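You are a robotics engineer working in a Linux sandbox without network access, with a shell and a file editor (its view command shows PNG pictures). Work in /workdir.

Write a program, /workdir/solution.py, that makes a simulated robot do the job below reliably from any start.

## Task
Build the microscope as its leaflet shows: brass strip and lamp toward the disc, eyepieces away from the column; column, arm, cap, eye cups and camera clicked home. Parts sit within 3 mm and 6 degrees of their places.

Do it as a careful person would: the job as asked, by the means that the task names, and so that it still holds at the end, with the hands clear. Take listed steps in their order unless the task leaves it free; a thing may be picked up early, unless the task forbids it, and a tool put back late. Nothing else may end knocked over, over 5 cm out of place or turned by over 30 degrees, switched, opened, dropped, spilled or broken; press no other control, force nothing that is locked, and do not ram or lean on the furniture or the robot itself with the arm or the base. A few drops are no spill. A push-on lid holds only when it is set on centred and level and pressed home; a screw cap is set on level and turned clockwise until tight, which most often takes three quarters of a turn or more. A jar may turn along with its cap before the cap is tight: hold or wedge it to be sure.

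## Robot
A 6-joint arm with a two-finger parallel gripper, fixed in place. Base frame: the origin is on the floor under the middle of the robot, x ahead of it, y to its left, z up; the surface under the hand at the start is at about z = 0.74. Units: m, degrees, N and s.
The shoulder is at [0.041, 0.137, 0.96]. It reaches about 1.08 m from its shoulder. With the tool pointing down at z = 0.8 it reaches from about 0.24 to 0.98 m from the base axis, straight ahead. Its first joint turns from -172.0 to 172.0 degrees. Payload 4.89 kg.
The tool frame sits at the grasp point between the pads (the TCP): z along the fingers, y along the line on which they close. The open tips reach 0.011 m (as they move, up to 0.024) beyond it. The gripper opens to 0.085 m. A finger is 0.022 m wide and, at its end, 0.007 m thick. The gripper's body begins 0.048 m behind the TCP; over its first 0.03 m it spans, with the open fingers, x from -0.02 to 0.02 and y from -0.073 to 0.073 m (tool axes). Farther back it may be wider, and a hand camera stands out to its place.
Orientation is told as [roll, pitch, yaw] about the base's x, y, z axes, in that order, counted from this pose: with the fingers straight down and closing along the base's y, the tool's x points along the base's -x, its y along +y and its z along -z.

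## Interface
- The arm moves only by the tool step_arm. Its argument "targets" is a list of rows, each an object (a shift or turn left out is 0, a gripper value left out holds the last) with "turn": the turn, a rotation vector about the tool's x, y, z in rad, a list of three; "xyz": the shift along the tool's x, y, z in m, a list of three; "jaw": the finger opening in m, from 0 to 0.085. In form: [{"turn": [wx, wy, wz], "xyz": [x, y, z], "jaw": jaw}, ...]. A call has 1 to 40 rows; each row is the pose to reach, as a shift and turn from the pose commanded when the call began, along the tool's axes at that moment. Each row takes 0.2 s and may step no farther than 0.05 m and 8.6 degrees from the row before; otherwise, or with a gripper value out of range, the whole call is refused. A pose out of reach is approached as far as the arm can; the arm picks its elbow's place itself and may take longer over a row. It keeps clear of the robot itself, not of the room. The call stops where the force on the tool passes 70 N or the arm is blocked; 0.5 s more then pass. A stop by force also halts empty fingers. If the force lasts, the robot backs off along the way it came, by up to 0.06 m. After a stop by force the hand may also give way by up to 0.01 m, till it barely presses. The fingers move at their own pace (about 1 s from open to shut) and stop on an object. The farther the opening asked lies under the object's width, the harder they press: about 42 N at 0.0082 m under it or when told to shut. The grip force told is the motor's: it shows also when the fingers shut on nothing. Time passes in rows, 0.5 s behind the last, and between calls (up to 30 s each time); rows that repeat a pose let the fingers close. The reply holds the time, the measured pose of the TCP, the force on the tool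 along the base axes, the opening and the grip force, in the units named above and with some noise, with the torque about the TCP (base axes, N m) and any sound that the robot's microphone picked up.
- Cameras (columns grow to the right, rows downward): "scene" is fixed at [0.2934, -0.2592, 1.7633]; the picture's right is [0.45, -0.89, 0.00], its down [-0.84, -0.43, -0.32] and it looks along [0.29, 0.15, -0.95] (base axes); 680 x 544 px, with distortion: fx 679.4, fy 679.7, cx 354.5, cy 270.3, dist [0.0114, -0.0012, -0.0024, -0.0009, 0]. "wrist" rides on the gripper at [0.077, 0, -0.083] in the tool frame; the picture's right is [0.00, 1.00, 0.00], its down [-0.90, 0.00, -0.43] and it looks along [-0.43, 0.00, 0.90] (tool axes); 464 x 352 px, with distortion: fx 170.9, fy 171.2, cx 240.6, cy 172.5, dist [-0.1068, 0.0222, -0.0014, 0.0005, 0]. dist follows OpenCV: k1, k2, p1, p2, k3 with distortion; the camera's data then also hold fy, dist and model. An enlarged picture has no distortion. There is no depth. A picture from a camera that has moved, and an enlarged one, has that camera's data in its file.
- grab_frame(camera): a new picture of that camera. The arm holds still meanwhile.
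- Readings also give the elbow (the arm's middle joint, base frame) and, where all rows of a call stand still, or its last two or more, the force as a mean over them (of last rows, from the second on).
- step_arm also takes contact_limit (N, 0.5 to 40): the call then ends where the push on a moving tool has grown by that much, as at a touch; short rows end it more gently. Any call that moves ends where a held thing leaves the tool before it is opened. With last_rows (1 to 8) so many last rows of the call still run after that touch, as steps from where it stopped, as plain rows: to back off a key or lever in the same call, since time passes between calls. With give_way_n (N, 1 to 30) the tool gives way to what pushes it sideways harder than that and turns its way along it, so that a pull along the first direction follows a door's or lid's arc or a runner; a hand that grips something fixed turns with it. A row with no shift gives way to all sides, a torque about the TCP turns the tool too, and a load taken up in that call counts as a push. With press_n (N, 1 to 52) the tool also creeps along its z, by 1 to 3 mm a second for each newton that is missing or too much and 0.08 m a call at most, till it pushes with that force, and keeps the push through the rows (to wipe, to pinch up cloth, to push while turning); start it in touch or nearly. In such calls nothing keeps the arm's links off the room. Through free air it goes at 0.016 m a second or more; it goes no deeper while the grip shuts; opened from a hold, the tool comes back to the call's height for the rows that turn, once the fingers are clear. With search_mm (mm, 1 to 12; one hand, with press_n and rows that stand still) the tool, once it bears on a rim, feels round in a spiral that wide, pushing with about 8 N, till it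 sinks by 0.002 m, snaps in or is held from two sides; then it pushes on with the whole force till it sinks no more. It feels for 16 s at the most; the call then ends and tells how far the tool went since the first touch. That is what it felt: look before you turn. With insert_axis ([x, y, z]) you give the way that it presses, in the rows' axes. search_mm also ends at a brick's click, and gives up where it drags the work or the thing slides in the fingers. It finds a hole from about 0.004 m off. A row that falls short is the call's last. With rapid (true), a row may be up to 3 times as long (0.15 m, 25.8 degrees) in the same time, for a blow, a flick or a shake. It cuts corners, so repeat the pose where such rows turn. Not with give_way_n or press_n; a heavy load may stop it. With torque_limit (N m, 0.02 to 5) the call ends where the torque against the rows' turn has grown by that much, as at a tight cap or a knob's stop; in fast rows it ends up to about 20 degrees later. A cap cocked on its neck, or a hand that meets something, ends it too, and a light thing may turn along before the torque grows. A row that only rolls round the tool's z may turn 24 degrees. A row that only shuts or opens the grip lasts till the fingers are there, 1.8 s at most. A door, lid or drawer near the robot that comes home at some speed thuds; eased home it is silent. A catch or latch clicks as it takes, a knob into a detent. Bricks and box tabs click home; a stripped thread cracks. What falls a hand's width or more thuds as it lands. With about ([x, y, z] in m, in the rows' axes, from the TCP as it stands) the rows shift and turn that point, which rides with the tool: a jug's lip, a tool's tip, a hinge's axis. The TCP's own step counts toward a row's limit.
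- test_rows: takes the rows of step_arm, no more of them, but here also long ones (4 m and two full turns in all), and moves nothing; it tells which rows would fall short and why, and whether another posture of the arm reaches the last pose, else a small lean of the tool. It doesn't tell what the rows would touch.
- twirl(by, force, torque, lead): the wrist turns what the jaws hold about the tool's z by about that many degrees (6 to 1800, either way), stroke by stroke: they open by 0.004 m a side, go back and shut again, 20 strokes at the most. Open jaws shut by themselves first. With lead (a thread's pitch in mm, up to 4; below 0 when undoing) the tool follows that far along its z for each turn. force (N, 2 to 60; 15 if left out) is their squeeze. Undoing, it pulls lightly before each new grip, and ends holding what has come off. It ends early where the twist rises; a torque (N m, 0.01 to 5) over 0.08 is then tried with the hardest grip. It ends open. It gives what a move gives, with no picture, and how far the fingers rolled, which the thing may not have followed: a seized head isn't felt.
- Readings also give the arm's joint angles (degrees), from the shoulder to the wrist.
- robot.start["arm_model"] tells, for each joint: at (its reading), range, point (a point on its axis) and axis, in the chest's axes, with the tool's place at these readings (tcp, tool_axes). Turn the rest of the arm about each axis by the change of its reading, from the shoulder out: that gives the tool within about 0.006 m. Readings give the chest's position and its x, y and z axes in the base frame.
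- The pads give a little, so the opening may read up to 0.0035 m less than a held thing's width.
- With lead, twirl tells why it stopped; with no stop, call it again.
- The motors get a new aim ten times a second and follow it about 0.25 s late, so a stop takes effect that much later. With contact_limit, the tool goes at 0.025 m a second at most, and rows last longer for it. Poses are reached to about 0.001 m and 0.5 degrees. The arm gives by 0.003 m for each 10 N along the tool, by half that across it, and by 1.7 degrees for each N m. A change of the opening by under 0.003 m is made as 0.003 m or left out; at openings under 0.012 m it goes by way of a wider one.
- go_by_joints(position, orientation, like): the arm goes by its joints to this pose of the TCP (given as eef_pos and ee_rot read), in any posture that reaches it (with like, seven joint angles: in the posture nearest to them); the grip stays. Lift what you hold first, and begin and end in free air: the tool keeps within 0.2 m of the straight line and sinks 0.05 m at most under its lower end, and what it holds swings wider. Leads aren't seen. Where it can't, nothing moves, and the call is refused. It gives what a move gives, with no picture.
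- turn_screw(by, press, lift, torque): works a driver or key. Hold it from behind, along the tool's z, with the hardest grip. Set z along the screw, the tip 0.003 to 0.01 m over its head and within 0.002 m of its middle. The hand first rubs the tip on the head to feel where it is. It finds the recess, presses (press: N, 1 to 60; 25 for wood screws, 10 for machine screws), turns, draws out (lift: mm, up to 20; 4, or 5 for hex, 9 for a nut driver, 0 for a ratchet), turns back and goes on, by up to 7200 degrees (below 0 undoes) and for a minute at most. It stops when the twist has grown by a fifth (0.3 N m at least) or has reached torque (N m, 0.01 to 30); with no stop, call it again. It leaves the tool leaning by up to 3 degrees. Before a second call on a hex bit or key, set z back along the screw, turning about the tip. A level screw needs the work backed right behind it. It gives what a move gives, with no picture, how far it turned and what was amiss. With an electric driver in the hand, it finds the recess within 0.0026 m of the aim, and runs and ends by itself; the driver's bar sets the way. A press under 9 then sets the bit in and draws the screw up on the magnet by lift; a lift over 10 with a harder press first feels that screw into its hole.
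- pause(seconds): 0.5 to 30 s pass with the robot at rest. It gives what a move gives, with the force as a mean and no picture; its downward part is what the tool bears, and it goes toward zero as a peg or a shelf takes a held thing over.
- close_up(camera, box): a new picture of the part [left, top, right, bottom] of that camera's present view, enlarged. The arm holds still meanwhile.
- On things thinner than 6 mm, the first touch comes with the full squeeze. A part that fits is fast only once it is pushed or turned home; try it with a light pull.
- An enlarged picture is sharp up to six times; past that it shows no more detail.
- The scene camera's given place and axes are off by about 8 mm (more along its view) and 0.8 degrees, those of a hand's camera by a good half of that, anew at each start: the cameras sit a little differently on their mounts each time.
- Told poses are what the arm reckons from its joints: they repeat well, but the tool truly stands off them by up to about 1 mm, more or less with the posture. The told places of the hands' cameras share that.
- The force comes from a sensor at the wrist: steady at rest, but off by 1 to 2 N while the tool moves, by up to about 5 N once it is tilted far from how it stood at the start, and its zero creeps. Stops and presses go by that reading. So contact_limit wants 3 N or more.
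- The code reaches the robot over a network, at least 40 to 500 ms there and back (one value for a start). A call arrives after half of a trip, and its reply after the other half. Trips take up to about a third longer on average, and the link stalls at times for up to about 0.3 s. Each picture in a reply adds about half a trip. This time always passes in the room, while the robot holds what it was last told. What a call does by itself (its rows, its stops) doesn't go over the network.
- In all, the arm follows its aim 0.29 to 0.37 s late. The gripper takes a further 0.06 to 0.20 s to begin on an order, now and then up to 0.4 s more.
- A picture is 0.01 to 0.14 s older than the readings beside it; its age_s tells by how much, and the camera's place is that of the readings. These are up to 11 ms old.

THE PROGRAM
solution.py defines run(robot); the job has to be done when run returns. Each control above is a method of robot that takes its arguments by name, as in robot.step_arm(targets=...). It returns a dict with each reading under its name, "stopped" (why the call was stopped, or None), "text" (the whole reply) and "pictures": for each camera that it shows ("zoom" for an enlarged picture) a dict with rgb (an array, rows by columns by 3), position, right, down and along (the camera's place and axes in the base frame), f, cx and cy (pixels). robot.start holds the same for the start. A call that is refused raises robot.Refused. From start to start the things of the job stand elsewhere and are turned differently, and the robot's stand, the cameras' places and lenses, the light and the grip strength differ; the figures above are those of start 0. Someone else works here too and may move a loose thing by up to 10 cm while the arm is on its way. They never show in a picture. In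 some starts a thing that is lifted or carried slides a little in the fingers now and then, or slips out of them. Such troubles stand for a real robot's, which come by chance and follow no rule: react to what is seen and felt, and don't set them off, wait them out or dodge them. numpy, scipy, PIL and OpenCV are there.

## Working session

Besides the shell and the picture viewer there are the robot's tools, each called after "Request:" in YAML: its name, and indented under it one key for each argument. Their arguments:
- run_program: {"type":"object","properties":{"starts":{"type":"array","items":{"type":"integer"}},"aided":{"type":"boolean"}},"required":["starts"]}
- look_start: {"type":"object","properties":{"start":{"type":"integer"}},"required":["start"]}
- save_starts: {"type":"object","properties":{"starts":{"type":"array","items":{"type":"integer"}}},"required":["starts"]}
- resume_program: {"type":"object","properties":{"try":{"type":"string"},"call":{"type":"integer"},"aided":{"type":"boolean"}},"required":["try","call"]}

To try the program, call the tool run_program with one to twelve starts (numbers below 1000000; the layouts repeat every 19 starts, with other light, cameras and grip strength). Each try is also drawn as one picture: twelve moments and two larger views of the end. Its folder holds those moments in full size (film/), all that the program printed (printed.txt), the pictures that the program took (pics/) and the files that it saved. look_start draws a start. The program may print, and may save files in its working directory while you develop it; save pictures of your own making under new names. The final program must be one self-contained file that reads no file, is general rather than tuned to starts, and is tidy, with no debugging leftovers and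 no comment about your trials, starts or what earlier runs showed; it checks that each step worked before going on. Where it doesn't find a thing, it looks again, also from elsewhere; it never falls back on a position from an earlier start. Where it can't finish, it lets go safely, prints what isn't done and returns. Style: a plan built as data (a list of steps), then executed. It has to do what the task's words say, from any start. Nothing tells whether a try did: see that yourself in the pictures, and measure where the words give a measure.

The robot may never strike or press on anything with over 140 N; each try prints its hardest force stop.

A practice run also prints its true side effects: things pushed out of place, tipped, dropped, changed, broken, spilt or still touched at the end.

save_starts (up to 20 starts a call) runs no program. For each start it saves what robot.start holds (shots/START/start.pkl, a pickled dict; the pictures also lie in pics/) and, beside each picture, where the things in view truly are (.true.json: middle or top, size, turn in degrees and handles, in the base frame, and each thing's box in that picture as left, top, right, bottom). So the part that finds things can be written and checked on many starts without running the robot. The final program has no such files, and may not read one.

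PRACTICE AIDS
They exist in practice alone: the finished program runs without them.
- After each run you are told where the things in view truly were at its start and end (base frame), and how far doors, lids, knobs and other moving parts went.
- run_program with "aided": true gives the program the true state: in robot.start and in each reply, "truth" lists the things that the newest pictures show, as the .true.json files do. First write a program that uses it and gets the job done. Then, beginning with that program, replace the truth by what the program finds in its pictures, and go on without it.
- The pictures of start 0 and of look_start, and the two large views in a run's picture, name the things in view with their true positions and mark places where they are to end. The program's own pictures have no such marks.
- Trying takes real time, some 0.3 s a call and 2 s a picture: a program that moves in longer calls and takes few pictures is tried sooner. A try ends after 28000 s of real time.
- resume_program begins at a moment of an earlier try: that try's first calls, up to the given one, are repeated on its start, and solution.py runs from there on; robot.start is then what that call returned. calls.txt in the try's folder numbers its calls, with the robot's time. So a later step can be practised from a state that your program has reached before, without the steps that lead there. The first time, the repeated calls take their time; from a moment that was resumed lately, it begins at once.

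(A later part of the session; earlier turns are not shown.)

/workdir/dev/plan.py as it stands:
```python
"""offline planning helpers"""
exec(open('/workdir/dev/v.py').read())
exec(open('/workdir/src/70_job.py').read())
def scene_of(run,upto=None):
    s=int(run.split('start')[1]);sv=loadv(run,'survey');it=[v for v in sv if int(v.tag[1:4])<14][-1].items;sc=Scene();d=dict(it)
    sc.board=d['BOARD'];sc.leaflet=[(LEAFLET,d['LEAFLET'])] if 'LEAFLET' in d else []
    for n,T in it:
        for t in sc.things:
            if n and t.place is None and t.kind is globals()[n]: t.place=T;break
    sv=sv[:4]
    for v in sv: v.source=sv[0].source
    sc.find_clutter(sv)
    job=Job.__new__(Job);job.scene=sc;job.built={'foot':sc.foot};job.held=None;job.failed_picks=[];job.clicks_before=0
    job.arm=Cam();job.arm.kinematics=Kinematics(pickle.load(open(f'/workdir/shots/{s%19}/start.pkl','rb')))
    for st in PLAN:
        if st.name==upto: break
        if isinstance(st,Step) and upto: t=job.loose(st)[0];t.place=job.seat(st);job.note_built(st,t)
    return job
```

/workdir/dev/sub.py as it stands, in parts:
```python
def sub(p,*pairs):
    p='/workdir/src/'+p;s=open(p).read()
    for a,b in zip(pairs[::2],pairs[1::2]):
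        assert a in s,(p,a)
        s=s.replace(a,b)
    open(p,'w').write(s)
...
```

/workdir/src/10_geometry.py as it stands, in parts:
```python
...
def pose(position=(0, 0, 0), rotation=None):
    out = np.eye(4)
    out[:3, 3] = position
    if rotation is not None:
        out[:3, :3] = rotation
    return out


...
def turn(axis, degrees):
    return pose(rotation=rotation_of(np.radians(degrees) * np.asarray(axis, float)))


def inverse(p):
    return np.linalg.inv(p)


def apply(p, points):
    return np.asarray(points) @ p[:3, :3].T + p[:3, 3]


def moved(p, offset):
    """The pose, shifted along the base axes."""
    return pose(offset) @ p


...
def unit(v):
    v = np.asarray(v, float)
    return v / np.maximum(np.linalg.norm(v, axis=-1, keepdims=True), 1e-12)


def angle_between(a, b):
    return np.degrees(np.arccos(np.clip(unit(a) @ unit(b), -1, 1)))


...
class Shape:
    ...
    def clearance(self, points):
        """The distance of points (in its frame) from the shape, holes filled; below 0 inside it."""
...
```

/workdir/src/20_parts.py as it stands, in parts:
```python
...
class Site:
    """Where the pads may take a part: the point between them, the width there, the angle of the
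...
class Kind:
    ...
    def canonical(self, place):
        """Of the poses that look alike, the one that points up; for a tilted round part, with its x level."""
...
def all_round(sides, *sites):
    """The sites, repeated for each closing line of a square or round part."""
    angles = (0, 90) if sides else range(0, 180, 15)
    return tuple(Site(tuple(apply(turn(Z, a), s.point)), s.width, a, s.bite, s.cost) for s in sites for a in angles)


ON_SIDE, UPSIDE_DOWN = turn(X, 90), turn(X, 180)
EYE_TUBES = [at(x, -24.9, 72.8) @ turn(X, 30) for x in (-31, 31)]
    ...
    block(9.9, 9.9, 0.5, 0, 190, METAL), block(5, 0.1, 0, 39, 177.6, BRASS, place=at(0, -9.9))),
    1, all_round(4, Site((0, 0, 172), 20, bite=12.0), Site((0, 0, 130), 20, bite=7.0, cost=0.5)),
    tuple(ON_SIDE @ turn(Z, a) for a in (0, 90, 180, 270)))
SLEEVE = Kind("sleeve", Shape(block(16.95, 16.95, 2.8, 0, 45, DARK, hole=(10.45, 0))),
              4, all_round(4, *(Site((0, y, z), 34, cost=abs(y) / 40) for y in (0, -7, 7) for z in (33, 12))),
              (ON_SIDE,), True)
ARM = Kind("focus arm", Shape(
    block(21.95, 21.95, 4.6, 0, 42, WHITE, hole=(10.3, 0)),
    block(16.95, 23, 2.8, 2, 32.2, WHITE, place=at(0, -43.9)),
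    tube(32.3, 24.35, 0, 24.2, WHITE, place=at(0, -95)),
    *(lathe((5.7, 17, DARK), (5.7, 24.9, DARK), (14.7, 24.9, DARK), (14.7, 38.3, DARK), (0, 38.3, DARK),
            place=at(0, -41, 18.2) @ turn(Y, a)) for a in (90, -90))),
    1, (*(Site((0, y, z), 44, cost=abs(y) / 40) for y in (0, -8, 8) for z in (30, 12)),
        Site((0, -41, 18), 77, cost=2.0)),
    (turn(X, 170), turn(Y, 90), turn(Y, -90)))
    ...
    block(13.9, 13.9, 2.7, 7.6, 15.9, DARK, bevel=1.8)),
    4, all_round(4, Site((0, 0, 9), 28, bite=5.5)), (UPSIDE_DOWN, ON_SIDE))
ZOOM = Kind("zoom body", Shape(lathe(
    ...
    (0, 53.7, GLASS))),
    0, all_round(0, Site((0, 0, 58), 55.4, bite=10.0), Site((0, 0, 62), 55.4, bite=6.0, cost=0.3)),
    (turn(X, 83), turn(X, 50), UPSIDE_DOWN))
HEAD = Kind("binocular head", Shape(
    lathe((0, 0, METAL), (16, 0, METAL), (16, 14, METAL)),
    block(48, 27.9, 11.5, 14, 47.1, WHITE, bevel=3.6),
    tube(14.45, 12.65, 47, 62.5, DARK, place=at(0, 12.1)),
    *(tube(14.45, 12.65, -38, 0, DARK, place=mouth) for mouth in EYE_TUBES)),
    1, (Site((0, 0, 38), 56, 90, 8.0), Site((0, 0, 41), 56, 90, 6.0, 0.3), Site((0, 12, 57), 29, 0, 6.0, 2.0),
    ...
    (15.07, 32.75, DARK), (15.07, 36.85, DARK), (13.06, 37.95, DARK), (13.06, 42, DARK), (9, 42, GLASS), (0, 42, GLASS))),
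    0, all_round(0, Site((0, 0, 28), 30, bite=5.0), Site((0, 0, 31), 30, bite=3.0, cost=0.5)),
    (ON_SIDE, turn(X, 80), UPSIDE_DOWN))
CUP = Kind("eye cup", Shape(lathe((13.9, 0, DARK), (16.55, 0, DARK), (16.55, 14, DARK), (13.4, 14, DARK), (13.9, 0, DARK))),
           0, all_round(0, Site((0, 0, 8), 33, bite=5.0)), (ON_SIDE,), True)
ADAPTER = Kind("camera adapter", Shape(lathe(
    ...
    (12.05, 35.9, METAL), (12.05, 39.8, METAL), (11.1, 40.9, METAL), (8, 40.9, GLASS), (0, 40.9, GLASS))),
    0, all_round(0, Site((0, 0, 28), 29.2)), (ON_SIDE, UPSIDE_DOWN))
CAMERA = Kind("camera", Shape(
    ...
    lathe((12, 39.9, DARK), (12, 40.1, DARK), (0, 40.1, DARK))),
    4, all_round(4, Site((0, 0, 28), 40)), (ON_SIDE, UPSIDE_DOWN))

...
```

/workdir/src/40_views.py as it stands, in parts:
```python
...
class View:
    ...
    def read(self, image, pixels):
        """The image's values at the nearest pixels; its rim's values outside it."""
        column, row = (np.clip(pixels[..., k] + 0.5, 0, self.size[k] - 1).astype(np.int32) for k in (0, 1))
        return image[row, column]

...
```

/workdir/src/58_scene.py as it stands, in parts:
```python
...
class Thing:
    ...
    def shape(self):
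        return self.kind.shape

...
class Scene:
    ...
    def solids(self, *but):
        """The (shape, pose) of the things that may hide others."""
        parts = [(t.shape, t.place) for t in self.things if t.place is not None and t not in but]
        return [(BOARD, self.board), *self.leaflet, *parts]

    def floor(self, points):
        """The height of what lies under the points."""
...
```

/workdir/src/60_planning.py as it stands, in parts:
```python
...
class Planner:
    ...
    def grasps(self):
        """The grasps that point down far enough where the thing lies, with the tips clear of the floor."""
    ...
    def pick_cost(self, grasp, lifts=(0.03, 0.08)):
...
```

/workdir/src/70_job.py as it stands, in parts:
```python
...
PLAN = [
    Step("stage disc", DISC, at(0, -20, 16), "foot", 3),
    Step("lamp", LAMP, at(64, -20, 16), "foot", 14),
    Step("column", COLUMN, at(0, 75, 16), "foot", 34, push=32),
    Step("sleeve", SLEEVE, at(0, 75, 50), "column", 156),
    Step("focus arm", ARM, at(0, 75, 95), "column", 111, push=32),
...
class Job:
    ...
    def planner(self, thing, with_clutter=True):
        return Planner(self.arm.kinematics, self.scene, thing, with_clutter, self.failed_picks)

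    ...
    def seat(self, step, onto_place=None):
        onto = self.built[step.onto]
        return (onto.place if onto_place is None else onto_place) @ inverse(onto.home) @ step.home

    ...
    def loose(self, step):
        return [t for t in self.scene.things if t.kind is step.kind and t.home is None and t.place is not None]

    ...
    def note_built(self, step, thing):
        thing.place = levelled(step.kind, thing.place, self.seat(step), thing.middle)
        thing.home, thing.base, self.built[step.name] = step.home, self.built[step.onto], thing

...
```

View /workdir/tmp/a.png

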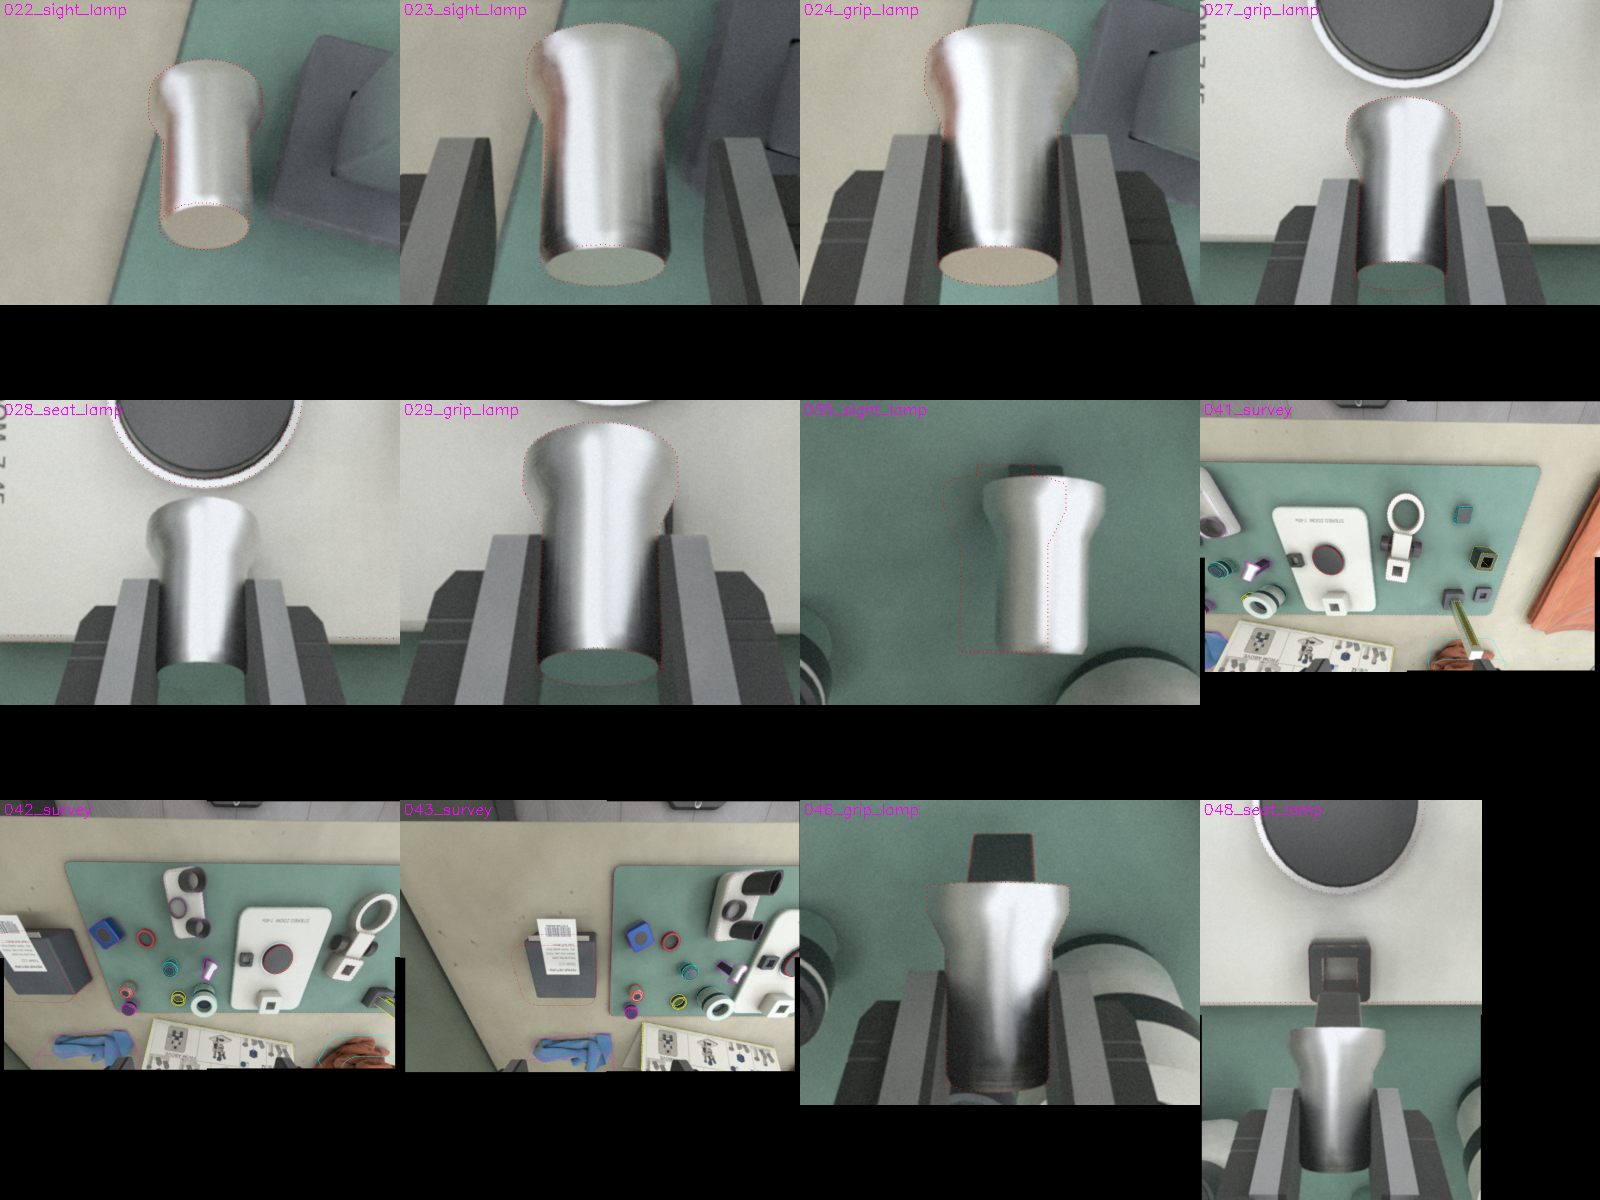

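```bash
cd /workdir && cat dev/off.py | head -30; cat dev/sub.py; ls runs | sed 's/_start/ /' | awk '$1>=15{printf "%s:%s ",$1,$2}'; cat > dev/mc.py <<'E'
"""Monte Carlo of fallen poses: is there a grasp?"""
import sys,time
exec(open('/workdir/dev/plan.py').read())
RUNS=['015_start1','015_start5','015_start6','015_start7','015_start9','015_start12','015_start13','015_start14','017_start19','017_start21','020_start22','020_start23','020_start27','020_start29','020_start30','020_start34','020_start35','020_start36','020_start37']
def fallen(job,st,rng):
    sc=job.scene;t=job.loose(st)[0];k=t.kind;p0=t.middle;p1=apply(job.seat(st),k.shape.middle)
    obs=[(HOLDERS,sc.board),*sc.solids(t)[1:],*sc.clutter]
    rests=[pose(),*k.rests] if k is not COLUMN else list(k.rests)
    if k in (HEAD,ARM): rests=rests+[pose()]*3
    def at_(xy,R):
        P=pose((*xy,0))@R@pose(-k.shape.middle);pts=apply(P,k.shape.skin)
        return moved(P,(sc.floor(pts)-pts[:,2]).max()*Z)
    def free(P):
        pts=apply(P,k.shape.skin)
        return min(s.clearance(apply(inverse(w),pts)).min() for s,w in obs)>-0.0002
    for _ in range(200):
        R=turn(Z,rng.uniform(0,360))@rests[rng.integers(len(rests))]
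        xy=(p0+(p1-p0)*rng.uniform(0,1)**2)[:2]+rng.normal(0,.02,2)
        if not free(at_(xy,R)): continue
        d=unit(rng.normal(size=2));n=int(rng.exponential(0.12 if k.sides==0 else 0.04)/0.002)
        z=at_(xy,R)[2,3]
        for _ in range(min(n,150)):
            Q=at_(xy+0.002*d,R)
            if not free(Q) or Q[2,3]>z+0.003: break
            xy=xy+0.002*d;z=Q[2,3]
        P=at_(xy,R);loc=apply(inverse(sc.board),apply(P,k.shape.middle))
        if loc[1]<-0.2: continue
        if abs(sc.floor(apply(P,k.shape.middle))-apply(P,k.shape.skin)[:,2].min())>0.002: continue
        t.place=k.canonical(P);return t
def cases(seed,n):
    rng=np.random.default_rng(seed);steps=[s for s in PLAN if isinstance(s,Step)]
    import copy
    for run in RUNS:
        base=scene_of(run);orig=[(t,t.place) for t in base.scene.things]
        if any(p is None for _,p in orig): continue
        for _ in range(n):
            for t,p in orig: t.place=p;t.home=pose() if t.kind is FOOT else None;t.base=None
            base.built={'foot':base.scene.foot};st=steps[rng.integers(len(steps))]
            for s in steps:
                if s is st: break
                t=base.loose(s)[0];t.place=base.seat(s);base.note_built(s,t)
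            t=fallen(base,st,rng)
            if t: yield run,base,st,t
def nearest(job,t):
    sc=job.scene;pts=apply(t.place,t.shape.skin)
    items=[('holders',HOLDERS,sc.board)]+[('leaflet',*l) for l in sc.leaflet]+[('clutter',*c) for c in sc.clutter]+[(o.kind.name,o.shape,o.place) for o in sc.things if o is not t and o.place is not None]
    r=sorted((round(s.clearance(apply(inverse(w),pts)).min()*1000),n) for n,s,w in items)
    return [f'{n}:{d}' for d,n in r[:3] if d<45]
if __name__=='__main__':
    tot=bad=0
    for run,job,st,t in cases(int(sys.argv[1]),int(sys.argv[2])):
        p=job.planner(t);ok=any(p.pick_cost(g)<np.inf for g in p.grasps());tot+=1
        if not ok: bad+=1;print(run,st.name,'tilt',round(angle_between(t.place[:3,2],Z)),np.round(apply(inverse(job.scene.board),t.middle)*1000),nearest(job,t),flush=True)
    print(bad,'of',tot)
E
time python3 dev/mc.py 1 16 2>&1 | tail -70
```

```text
"""offline helpers (development only)"""
import glob,pickle,json,sys,time,os
os.environ.setdefault('OMP_NUM_THREADS','1');os.environ.setdefault('OPENBLAS_NUM_THREADS','1')
for _f in sorted(glob.glob('/workdir/src/[0-6]*.py')): exec(compile(open(_f).read(),_f,'exec'))
from PIL import Image
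np.set_printoptions(precision=2,suppress=True,linewidth=170)
class Cam: pass
def load(s,run='007'):
    m,vs=pickle.load(open(f'/workdir/runs/{run}_start{s}/views.pkl','rb'))
    c=Cam();c.told_mount=m;c.mount=m.copy();out=[]
    for tag,rgb,known,f,centre,tool,jaw,j in vs:
        v=View([dict(rgb=rgb,f=f,cx=centre[0],cy=centre[1])],tool,jaw,c);v.known=known;v.tag=tag;out.append(v)
    return c,out
NAMES={'microscope foot':FOOT,'black stage disc':DISC,'spot lamp':LAMP,'black spacer sleeve':SLEEVE,'zoom body':ZOOM,'binocular head':HEAD,'eyepiece':EYEPIECE,'silver camera adapter':ADAPTER,'square column':COLUMN,'focus arm':ARM,'column cap':CAP,'grey eye cup':CUP,'blue camera':CAMERA}
def truth(s):
    t=json.load(open(glob.glob(f'/workdir/shots/{s%19}/pics/*scene*.true.json')[0]))['things']
    return [(NAMES[x['name']],x) for x in t if x['name'] in NAMES]
def tpose(k,x):
    R=turn(Z,x['yaw']);return pose(np.array(x['centre'])-R[:3,:3]@k.shape.middle)@R
def overlay(v,items,sc=1,n=400,gamma=.8):
    im=cv2.resize((255*(np.clip(v.rgb,0,255)/255.)**gamma).astype(np.uint8),None,fx=sc,fy=sc,interpolation=cv2.INTER_CUBIC)
    for i,(S,T) in enumerate(items):
        e,P,D=S.outline(apply(inverse(T),v.eye),n)
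        for u in (v.pixels(apply(T,P))+.5)*sc-.5:
            x,y=np.round(u).astype(int)
            if 0<=y<im.shape[0] and 0<=x<im.shape[1]: im[y,x]=[(255,0,0),(255,255,0),(0,255,255),(255,0,255)][i%4]
    return im
def save(ims,out='/workdir/tmp/a.png',cols=4):
    h=max(i.shape[0] for i in ims);w=max(i.shape[1] for i in ims);M=np.zeros((h*((len(ims)+cols-1)//cols),w*min(cols,len(ims)),3),np.uint8)
    for k,i in enumerate(ims):M[h*(k//cols):h*(k//cols)+i.shape[0],w*(k%cols):w*(k%cols)+i.shape[1]]=i
def sub(p,*pairs):
    p='/workdir/src/'+p;s=open(p).read()
    for a,b in zip(pairs[::2],pairs[1::2]):
        assert a in s,(p,a)
        s=s.replace(a,b)
    open(p,'w').write(s)
def cut(p,a,b,new):
    p='/workdir/src/'+p;s=open(p).read();i=s.index(a);j=len(s) if b is None else s.index(b,i)
    open(p,'w').write(s[:i]+new+s[j:])
015:1 015:12 015:13 015:14 015:5 015:6 015:7 015:9 016:19 016:21 016:22 016:23 016:27 016:29 016:30 016:34 016:35 016:36 016:37 017:19 017:21 018:19 019:19 020:22 020:23 020:27 020:29 020:30 020:34 020:35 020:36 020:37 021:0 021:10 021:16 021:2 021:4 021:8 022:10 015_start5 focus arm tilt 90 [-134.   -3.   47.] ['foot:0', 'lamp:19', 'sleeve:22']
015_start6 focus arm tilt 90 [-187.   89.   47.] ['holders:21', 'foot:37']
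015_start7 lamp tilt 90 [-100.  117.   19.] ['foot:7']
015_start7 camera adapter tilt 0 [31. 28. 45.] ['foot:0', 'stage disc:2', 'lamp:13']
015_start9 sleeve tilt 0 [-218.  -18.   31.] ['focus arm:0']
015_start9 column tilt 90 [-204.  112.   18.] ['holders:0', 'focus arm:3', 'foot:26']
015_start9 column tilt 90 [-210.  111.   18.] ['focus arm:11', 'sleeve:17', 'holders:19']
015_start12 left eye cup tilt 90 [254.  49.  25.] ['camera adapter:2']
015_start12 left eyepiece tilt 90 [251.  80.  23.] ['eyepiece:0', 'camera adapter:17', 'eye cup:29']
015_start13 left eyepiece tilt 80 [207.  48.  23.] ['camera adapter:1', 'eyepiece:29']
015_start14 focus arm tilt 90 [-193.  -13.   47.] ['holders:29', 'column cap:40']
017_start19 focus arm tilt 90 [-157.   29.   47.] ['foot:3']
017_start19 zoom body tilt 50 [60. 56. 63.] ['foot:0', 'lamp:6', 'focus arm:7']
017_start19 sleeve tilt 90 [-217.   77.   25.] ['focus arm:8', 'holders:14']
017_start21 column tilt 90 [-112.   70.   18.] ['foot:1']
020_start22 column tilt 90 [-105.   97.   18.] ['leaflet:1', 'focus arm:8', 'foot:9']
020_start23 column cap tilt 180 [-41.  66.  33.] ['foot:0', 'column:22', 'sleeve:23']
020_start27 column cap tilt 180 [-104.  -12.   16.] ['foot:1']
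020_start27 left eye cup tilt 90 [249. -48.  25.] ['camera adapter:1']
020_start29 focus arm tilt 90 [-149.  -22.   47.] ['foot:7']
020_start29 focus arm tilt 90 [-119.   18.   47.] ['foot:4']
020_start30 column tilt 90 [-200.  111.   18.] ['holders:1', 'focus arm:18', 'leaflet:22']
020_start30 right eyepiece tilt 80 [405.  73.  15.] ['clutter:0']
020_start34 focus arm tilt 90 [-71. -17.  63.] ['foot:0', 'stage disc:27']
020_start34 zoom body tilt 83 [ 171. -112.   35.] ['binocular head:1']
020_start36 focus arm tilt 90 [-145.  113.   48.] ['foot:0', 'holders:29']
020_start37 lamp tilt 80 [-39.  29.  40.] ['foot:0', 'stage disc:8']
27 of 288
real	1m32.628s
user	1m29.085s
sys	0m4.348s
```

```bash
cd /workdir && cat > tmp/e1.py <<'E'
exec(open('/workdir/dev/sub.py').read())
sub('20_parts.py',
'''ON_SIDE, UPSIDE_DOWN =''','''def end_to_end(length, *bites):
    """Sites for taking a lying part by its end faces."""
    return tuple(Site((0, 0, length / 2), length, 0, bite, 1.0, 90) for bite in bites)


ON_SIDE, UPSIDE_DOWN =''',
'''all_round(4, Site((0, 0, 172), 20, bite=12.0), Site((0, 0, 130), 20, bite=7.0, cost=0.5)),''',
'''all_round(4, Site((0, 0, 172), 20, bite=12.0),
                 *(Site((0, 0, z), 20, bite=bite, cost=1.5 - z / 150) for z in range(15, 180, 23) for bite in (0, 7))),''',
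'''for y in (0, -7, 7) for z in (33, 12))),
              (ON_SIDE,), True)''','''for y in (0, -7, 7) for z in (33, 12)))
              + end_to_end(45, 0, 8), (ON_SIDE,), True)''',
'''Site((0, -41, 18), 77, cost=2.0)),''','''Site((0, -41, 18), 77, cost=2.0), Site((0, 0, 21), 42, 0, 0, 3.0, 90), Site((0, -95, 12), 24, 0, -20, 3.0, 90),
        *(Site((0, -95, 14), 64.6, across, cost=3.0) for across in (-30, 0, 30))),''',
'''4, all_round(4, Site((0, 0, 9), 28, bite=5.5)), (''','''4, all_round(4, Site((0, 0, 9), 28, bite=5.5)) + end_to_end(16, 0, 8), (''',
'''Site((0, 0, 62), 55.4, bite=6.0, cost=0.3)),''','''Site((0, 0, 62), 55.4, bite=6.0, cost=0.3),
                 Site((0, 0, 24), 48, bite=6.0, cost=2.0)) + end_to_end(70, 0, 8),''',
'''Site((0, 0, 31), 30, bite=3.0, cost=0.5)),''','''Site((0, 0, 31), 30, bite=3.0, cost=0.5),
                 Site((0, 0, 8), 23, bite=5.0, cost=2.0)) + end_to_end(42, 0, 6),''',
'''bite=5.0)), (ON_SIDE,), True)''','''bite=5.0)) + end_to_end(14, -8, 4), (ON_SIDE, UPSIDE_DOWN))''',
'''all_round(0, Site((0, 0, 28), 29.2)), (''','''all_round(0, Site((0, 0, 28), 29.2), Site((0, 0, 30), 29.2, bite=4.0, cost=0.5)) + end_to_end(41, 0, 6), (''',
'''all_round(4, Site((0, 0, 28), 40)), (''','''all_round(4, Site((0, 0, 28), 40), Site((0, 0, 23), 40, bite=-8.0, cost=1.0)) + end_to_end(40, 0, 8), (''')
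E
cp -r src tmp/src_021 && python3 tmp/e1.py && python3 - <<'E'
s=open('/workdir/dev/mc.py').read()
s=s.replace("        if not ok: bad+=1;print(run,","""        if not ok:
            fix=[]
            for o in job.scene.things:
                if o is t or o.home is not None or o.place is None or np.linalg.norm(o.middle-t.middle)>.2: continue
                keep,o.place=o.place,None;p=job.planner(t);f=any(p.pick_cost(g)<np.inf for g in p.grasps());o.place=keep
                p=job.planner(o)
                if f and any(p.pick_cost(g)<np.inf for g in p.grasps()): fix.append(o.kind.name)
        if not ok: bad+=1;print(fix,run,""")
s=s.replace("if k in (HEAD,ARM): rests=rests+[pose()]*3","if k is HEAD: rests=rests+[pose()]*3\n    if k is ARM: rests=rests[:2]")
open('/workdir/dev/mc.py','w').write(s)
E
(python3 dev/mc.py 1 20 > tmp/mc1.txt 2>&1 &  python3 dev/mc.py 2 20 > tmp/mc2.txt 2>&1; wait); cat tmp/mc1.txt tmp/mc2.txt
```

```text
[] 015_start1 zoom body tilt 0 [35. 42. 60.] ['foot:0', 'stage disc:2', 'lamp:7']
[] 015_start1 right eye cup tilt 90 [406.  57.  17.] ['clutter:0']
[] 015_start5 lamp tilt 80 [-418.   47.   16.] ['clutter:44']
[] 015_start6 sleeve tilt 0 [-452.  -86.   23.] ['clutter:1']
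[] 015_start6 left eye cup tilt 90 [ 22. -37.  41.] ['foot:0', 'stage disc:0', 'lamp:30']
[] 015_start12 zoom body tilt 0 [31. 43. 59.] ['foot:0', 'stage disc:1', 'lamp:8']
[] 015_start13 column cap tilt 90 [-1. 55. 39.] ['foot:0', 'stage disc:10', 'sleeve:12']
[] 015_start13 column cap tilt 0 [-38.  81.  33.] ['foot:0', 'column:14', 'sleeve:20']
[] 015_start13 lamp tilt 80 [370. -60.  24.] ['camera:1', 'eye cup:14', 'clutter:33']
[] 017_start21 column cap tilt 180 [-42.  59.  33.] ['foot:0', 'sleeve:26', 'column:27']
[] 017_start21 column cap tilt 180 [-104.  -21.   16.] ['foot:1']
[] 020_start23 zoom body tilt 180 [37. 50. 60.] ['foot:0', 'stage disc:6', 'focus arm:11']
[] 020_start29 column cap tilt 180 [-18.  48.  33.] ['foot:0', 'stage disc:8', 'column:19']
[] 020_start34 lamp tilt 80 [-280.  224.   16.] ['clutter:6']
[] 020_start34 lamp tilt 80 [-253.  145.   24.] ['holders:10', 'column:25']
[] 020_start34 camera adapter tilt 0 [22. 39. 45.] ['foot:0', 'stage disc:4', 'zoom body:24']
16 of 360
['column'] 015_start9 lamp tilt 90 [-274.  166.   11.] ['holders:32']
['focus arm'] 015_start9 lamp tilt 80 [-147.  106.   24.] ['focus arm:3', 'foot:42']
[] 015_start9 lamp tilt 90 [-100.  126.   19.] ['foot:2', 'leaflet:31', 'focus arm:38']
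[] 015_start14 right eyepiece tilt 80 [ 46. -28.  40.] ['foot:0', 'stage disc:1', 'lamp:10']
[] 020_start22 lamp tilt 90 [-288.   55.   19.] ['holders:1', 'column:15']
[] 020_start23 zoom body tilt 0 [35. 42. 60.] ['foot:0', 'stage disc:3', 'lamp:5']
[] 020_start23 lamp tilt 75 [-463.  150.   13.] ['clutter:2']
[] 020_start29 lamp tilt 80 [-72. 138.  24.] ['foot:2']
['focus arm'] 020_start29 lamp tilt 90 [-126.   65.   19.] ['focus arm:3', 'foot:5']
[] 020_start36 zoom body tilt 83 [47. 59. 51.] ['foot:0', 'sleeve:9', 'lamp:11']
10 of 360
```

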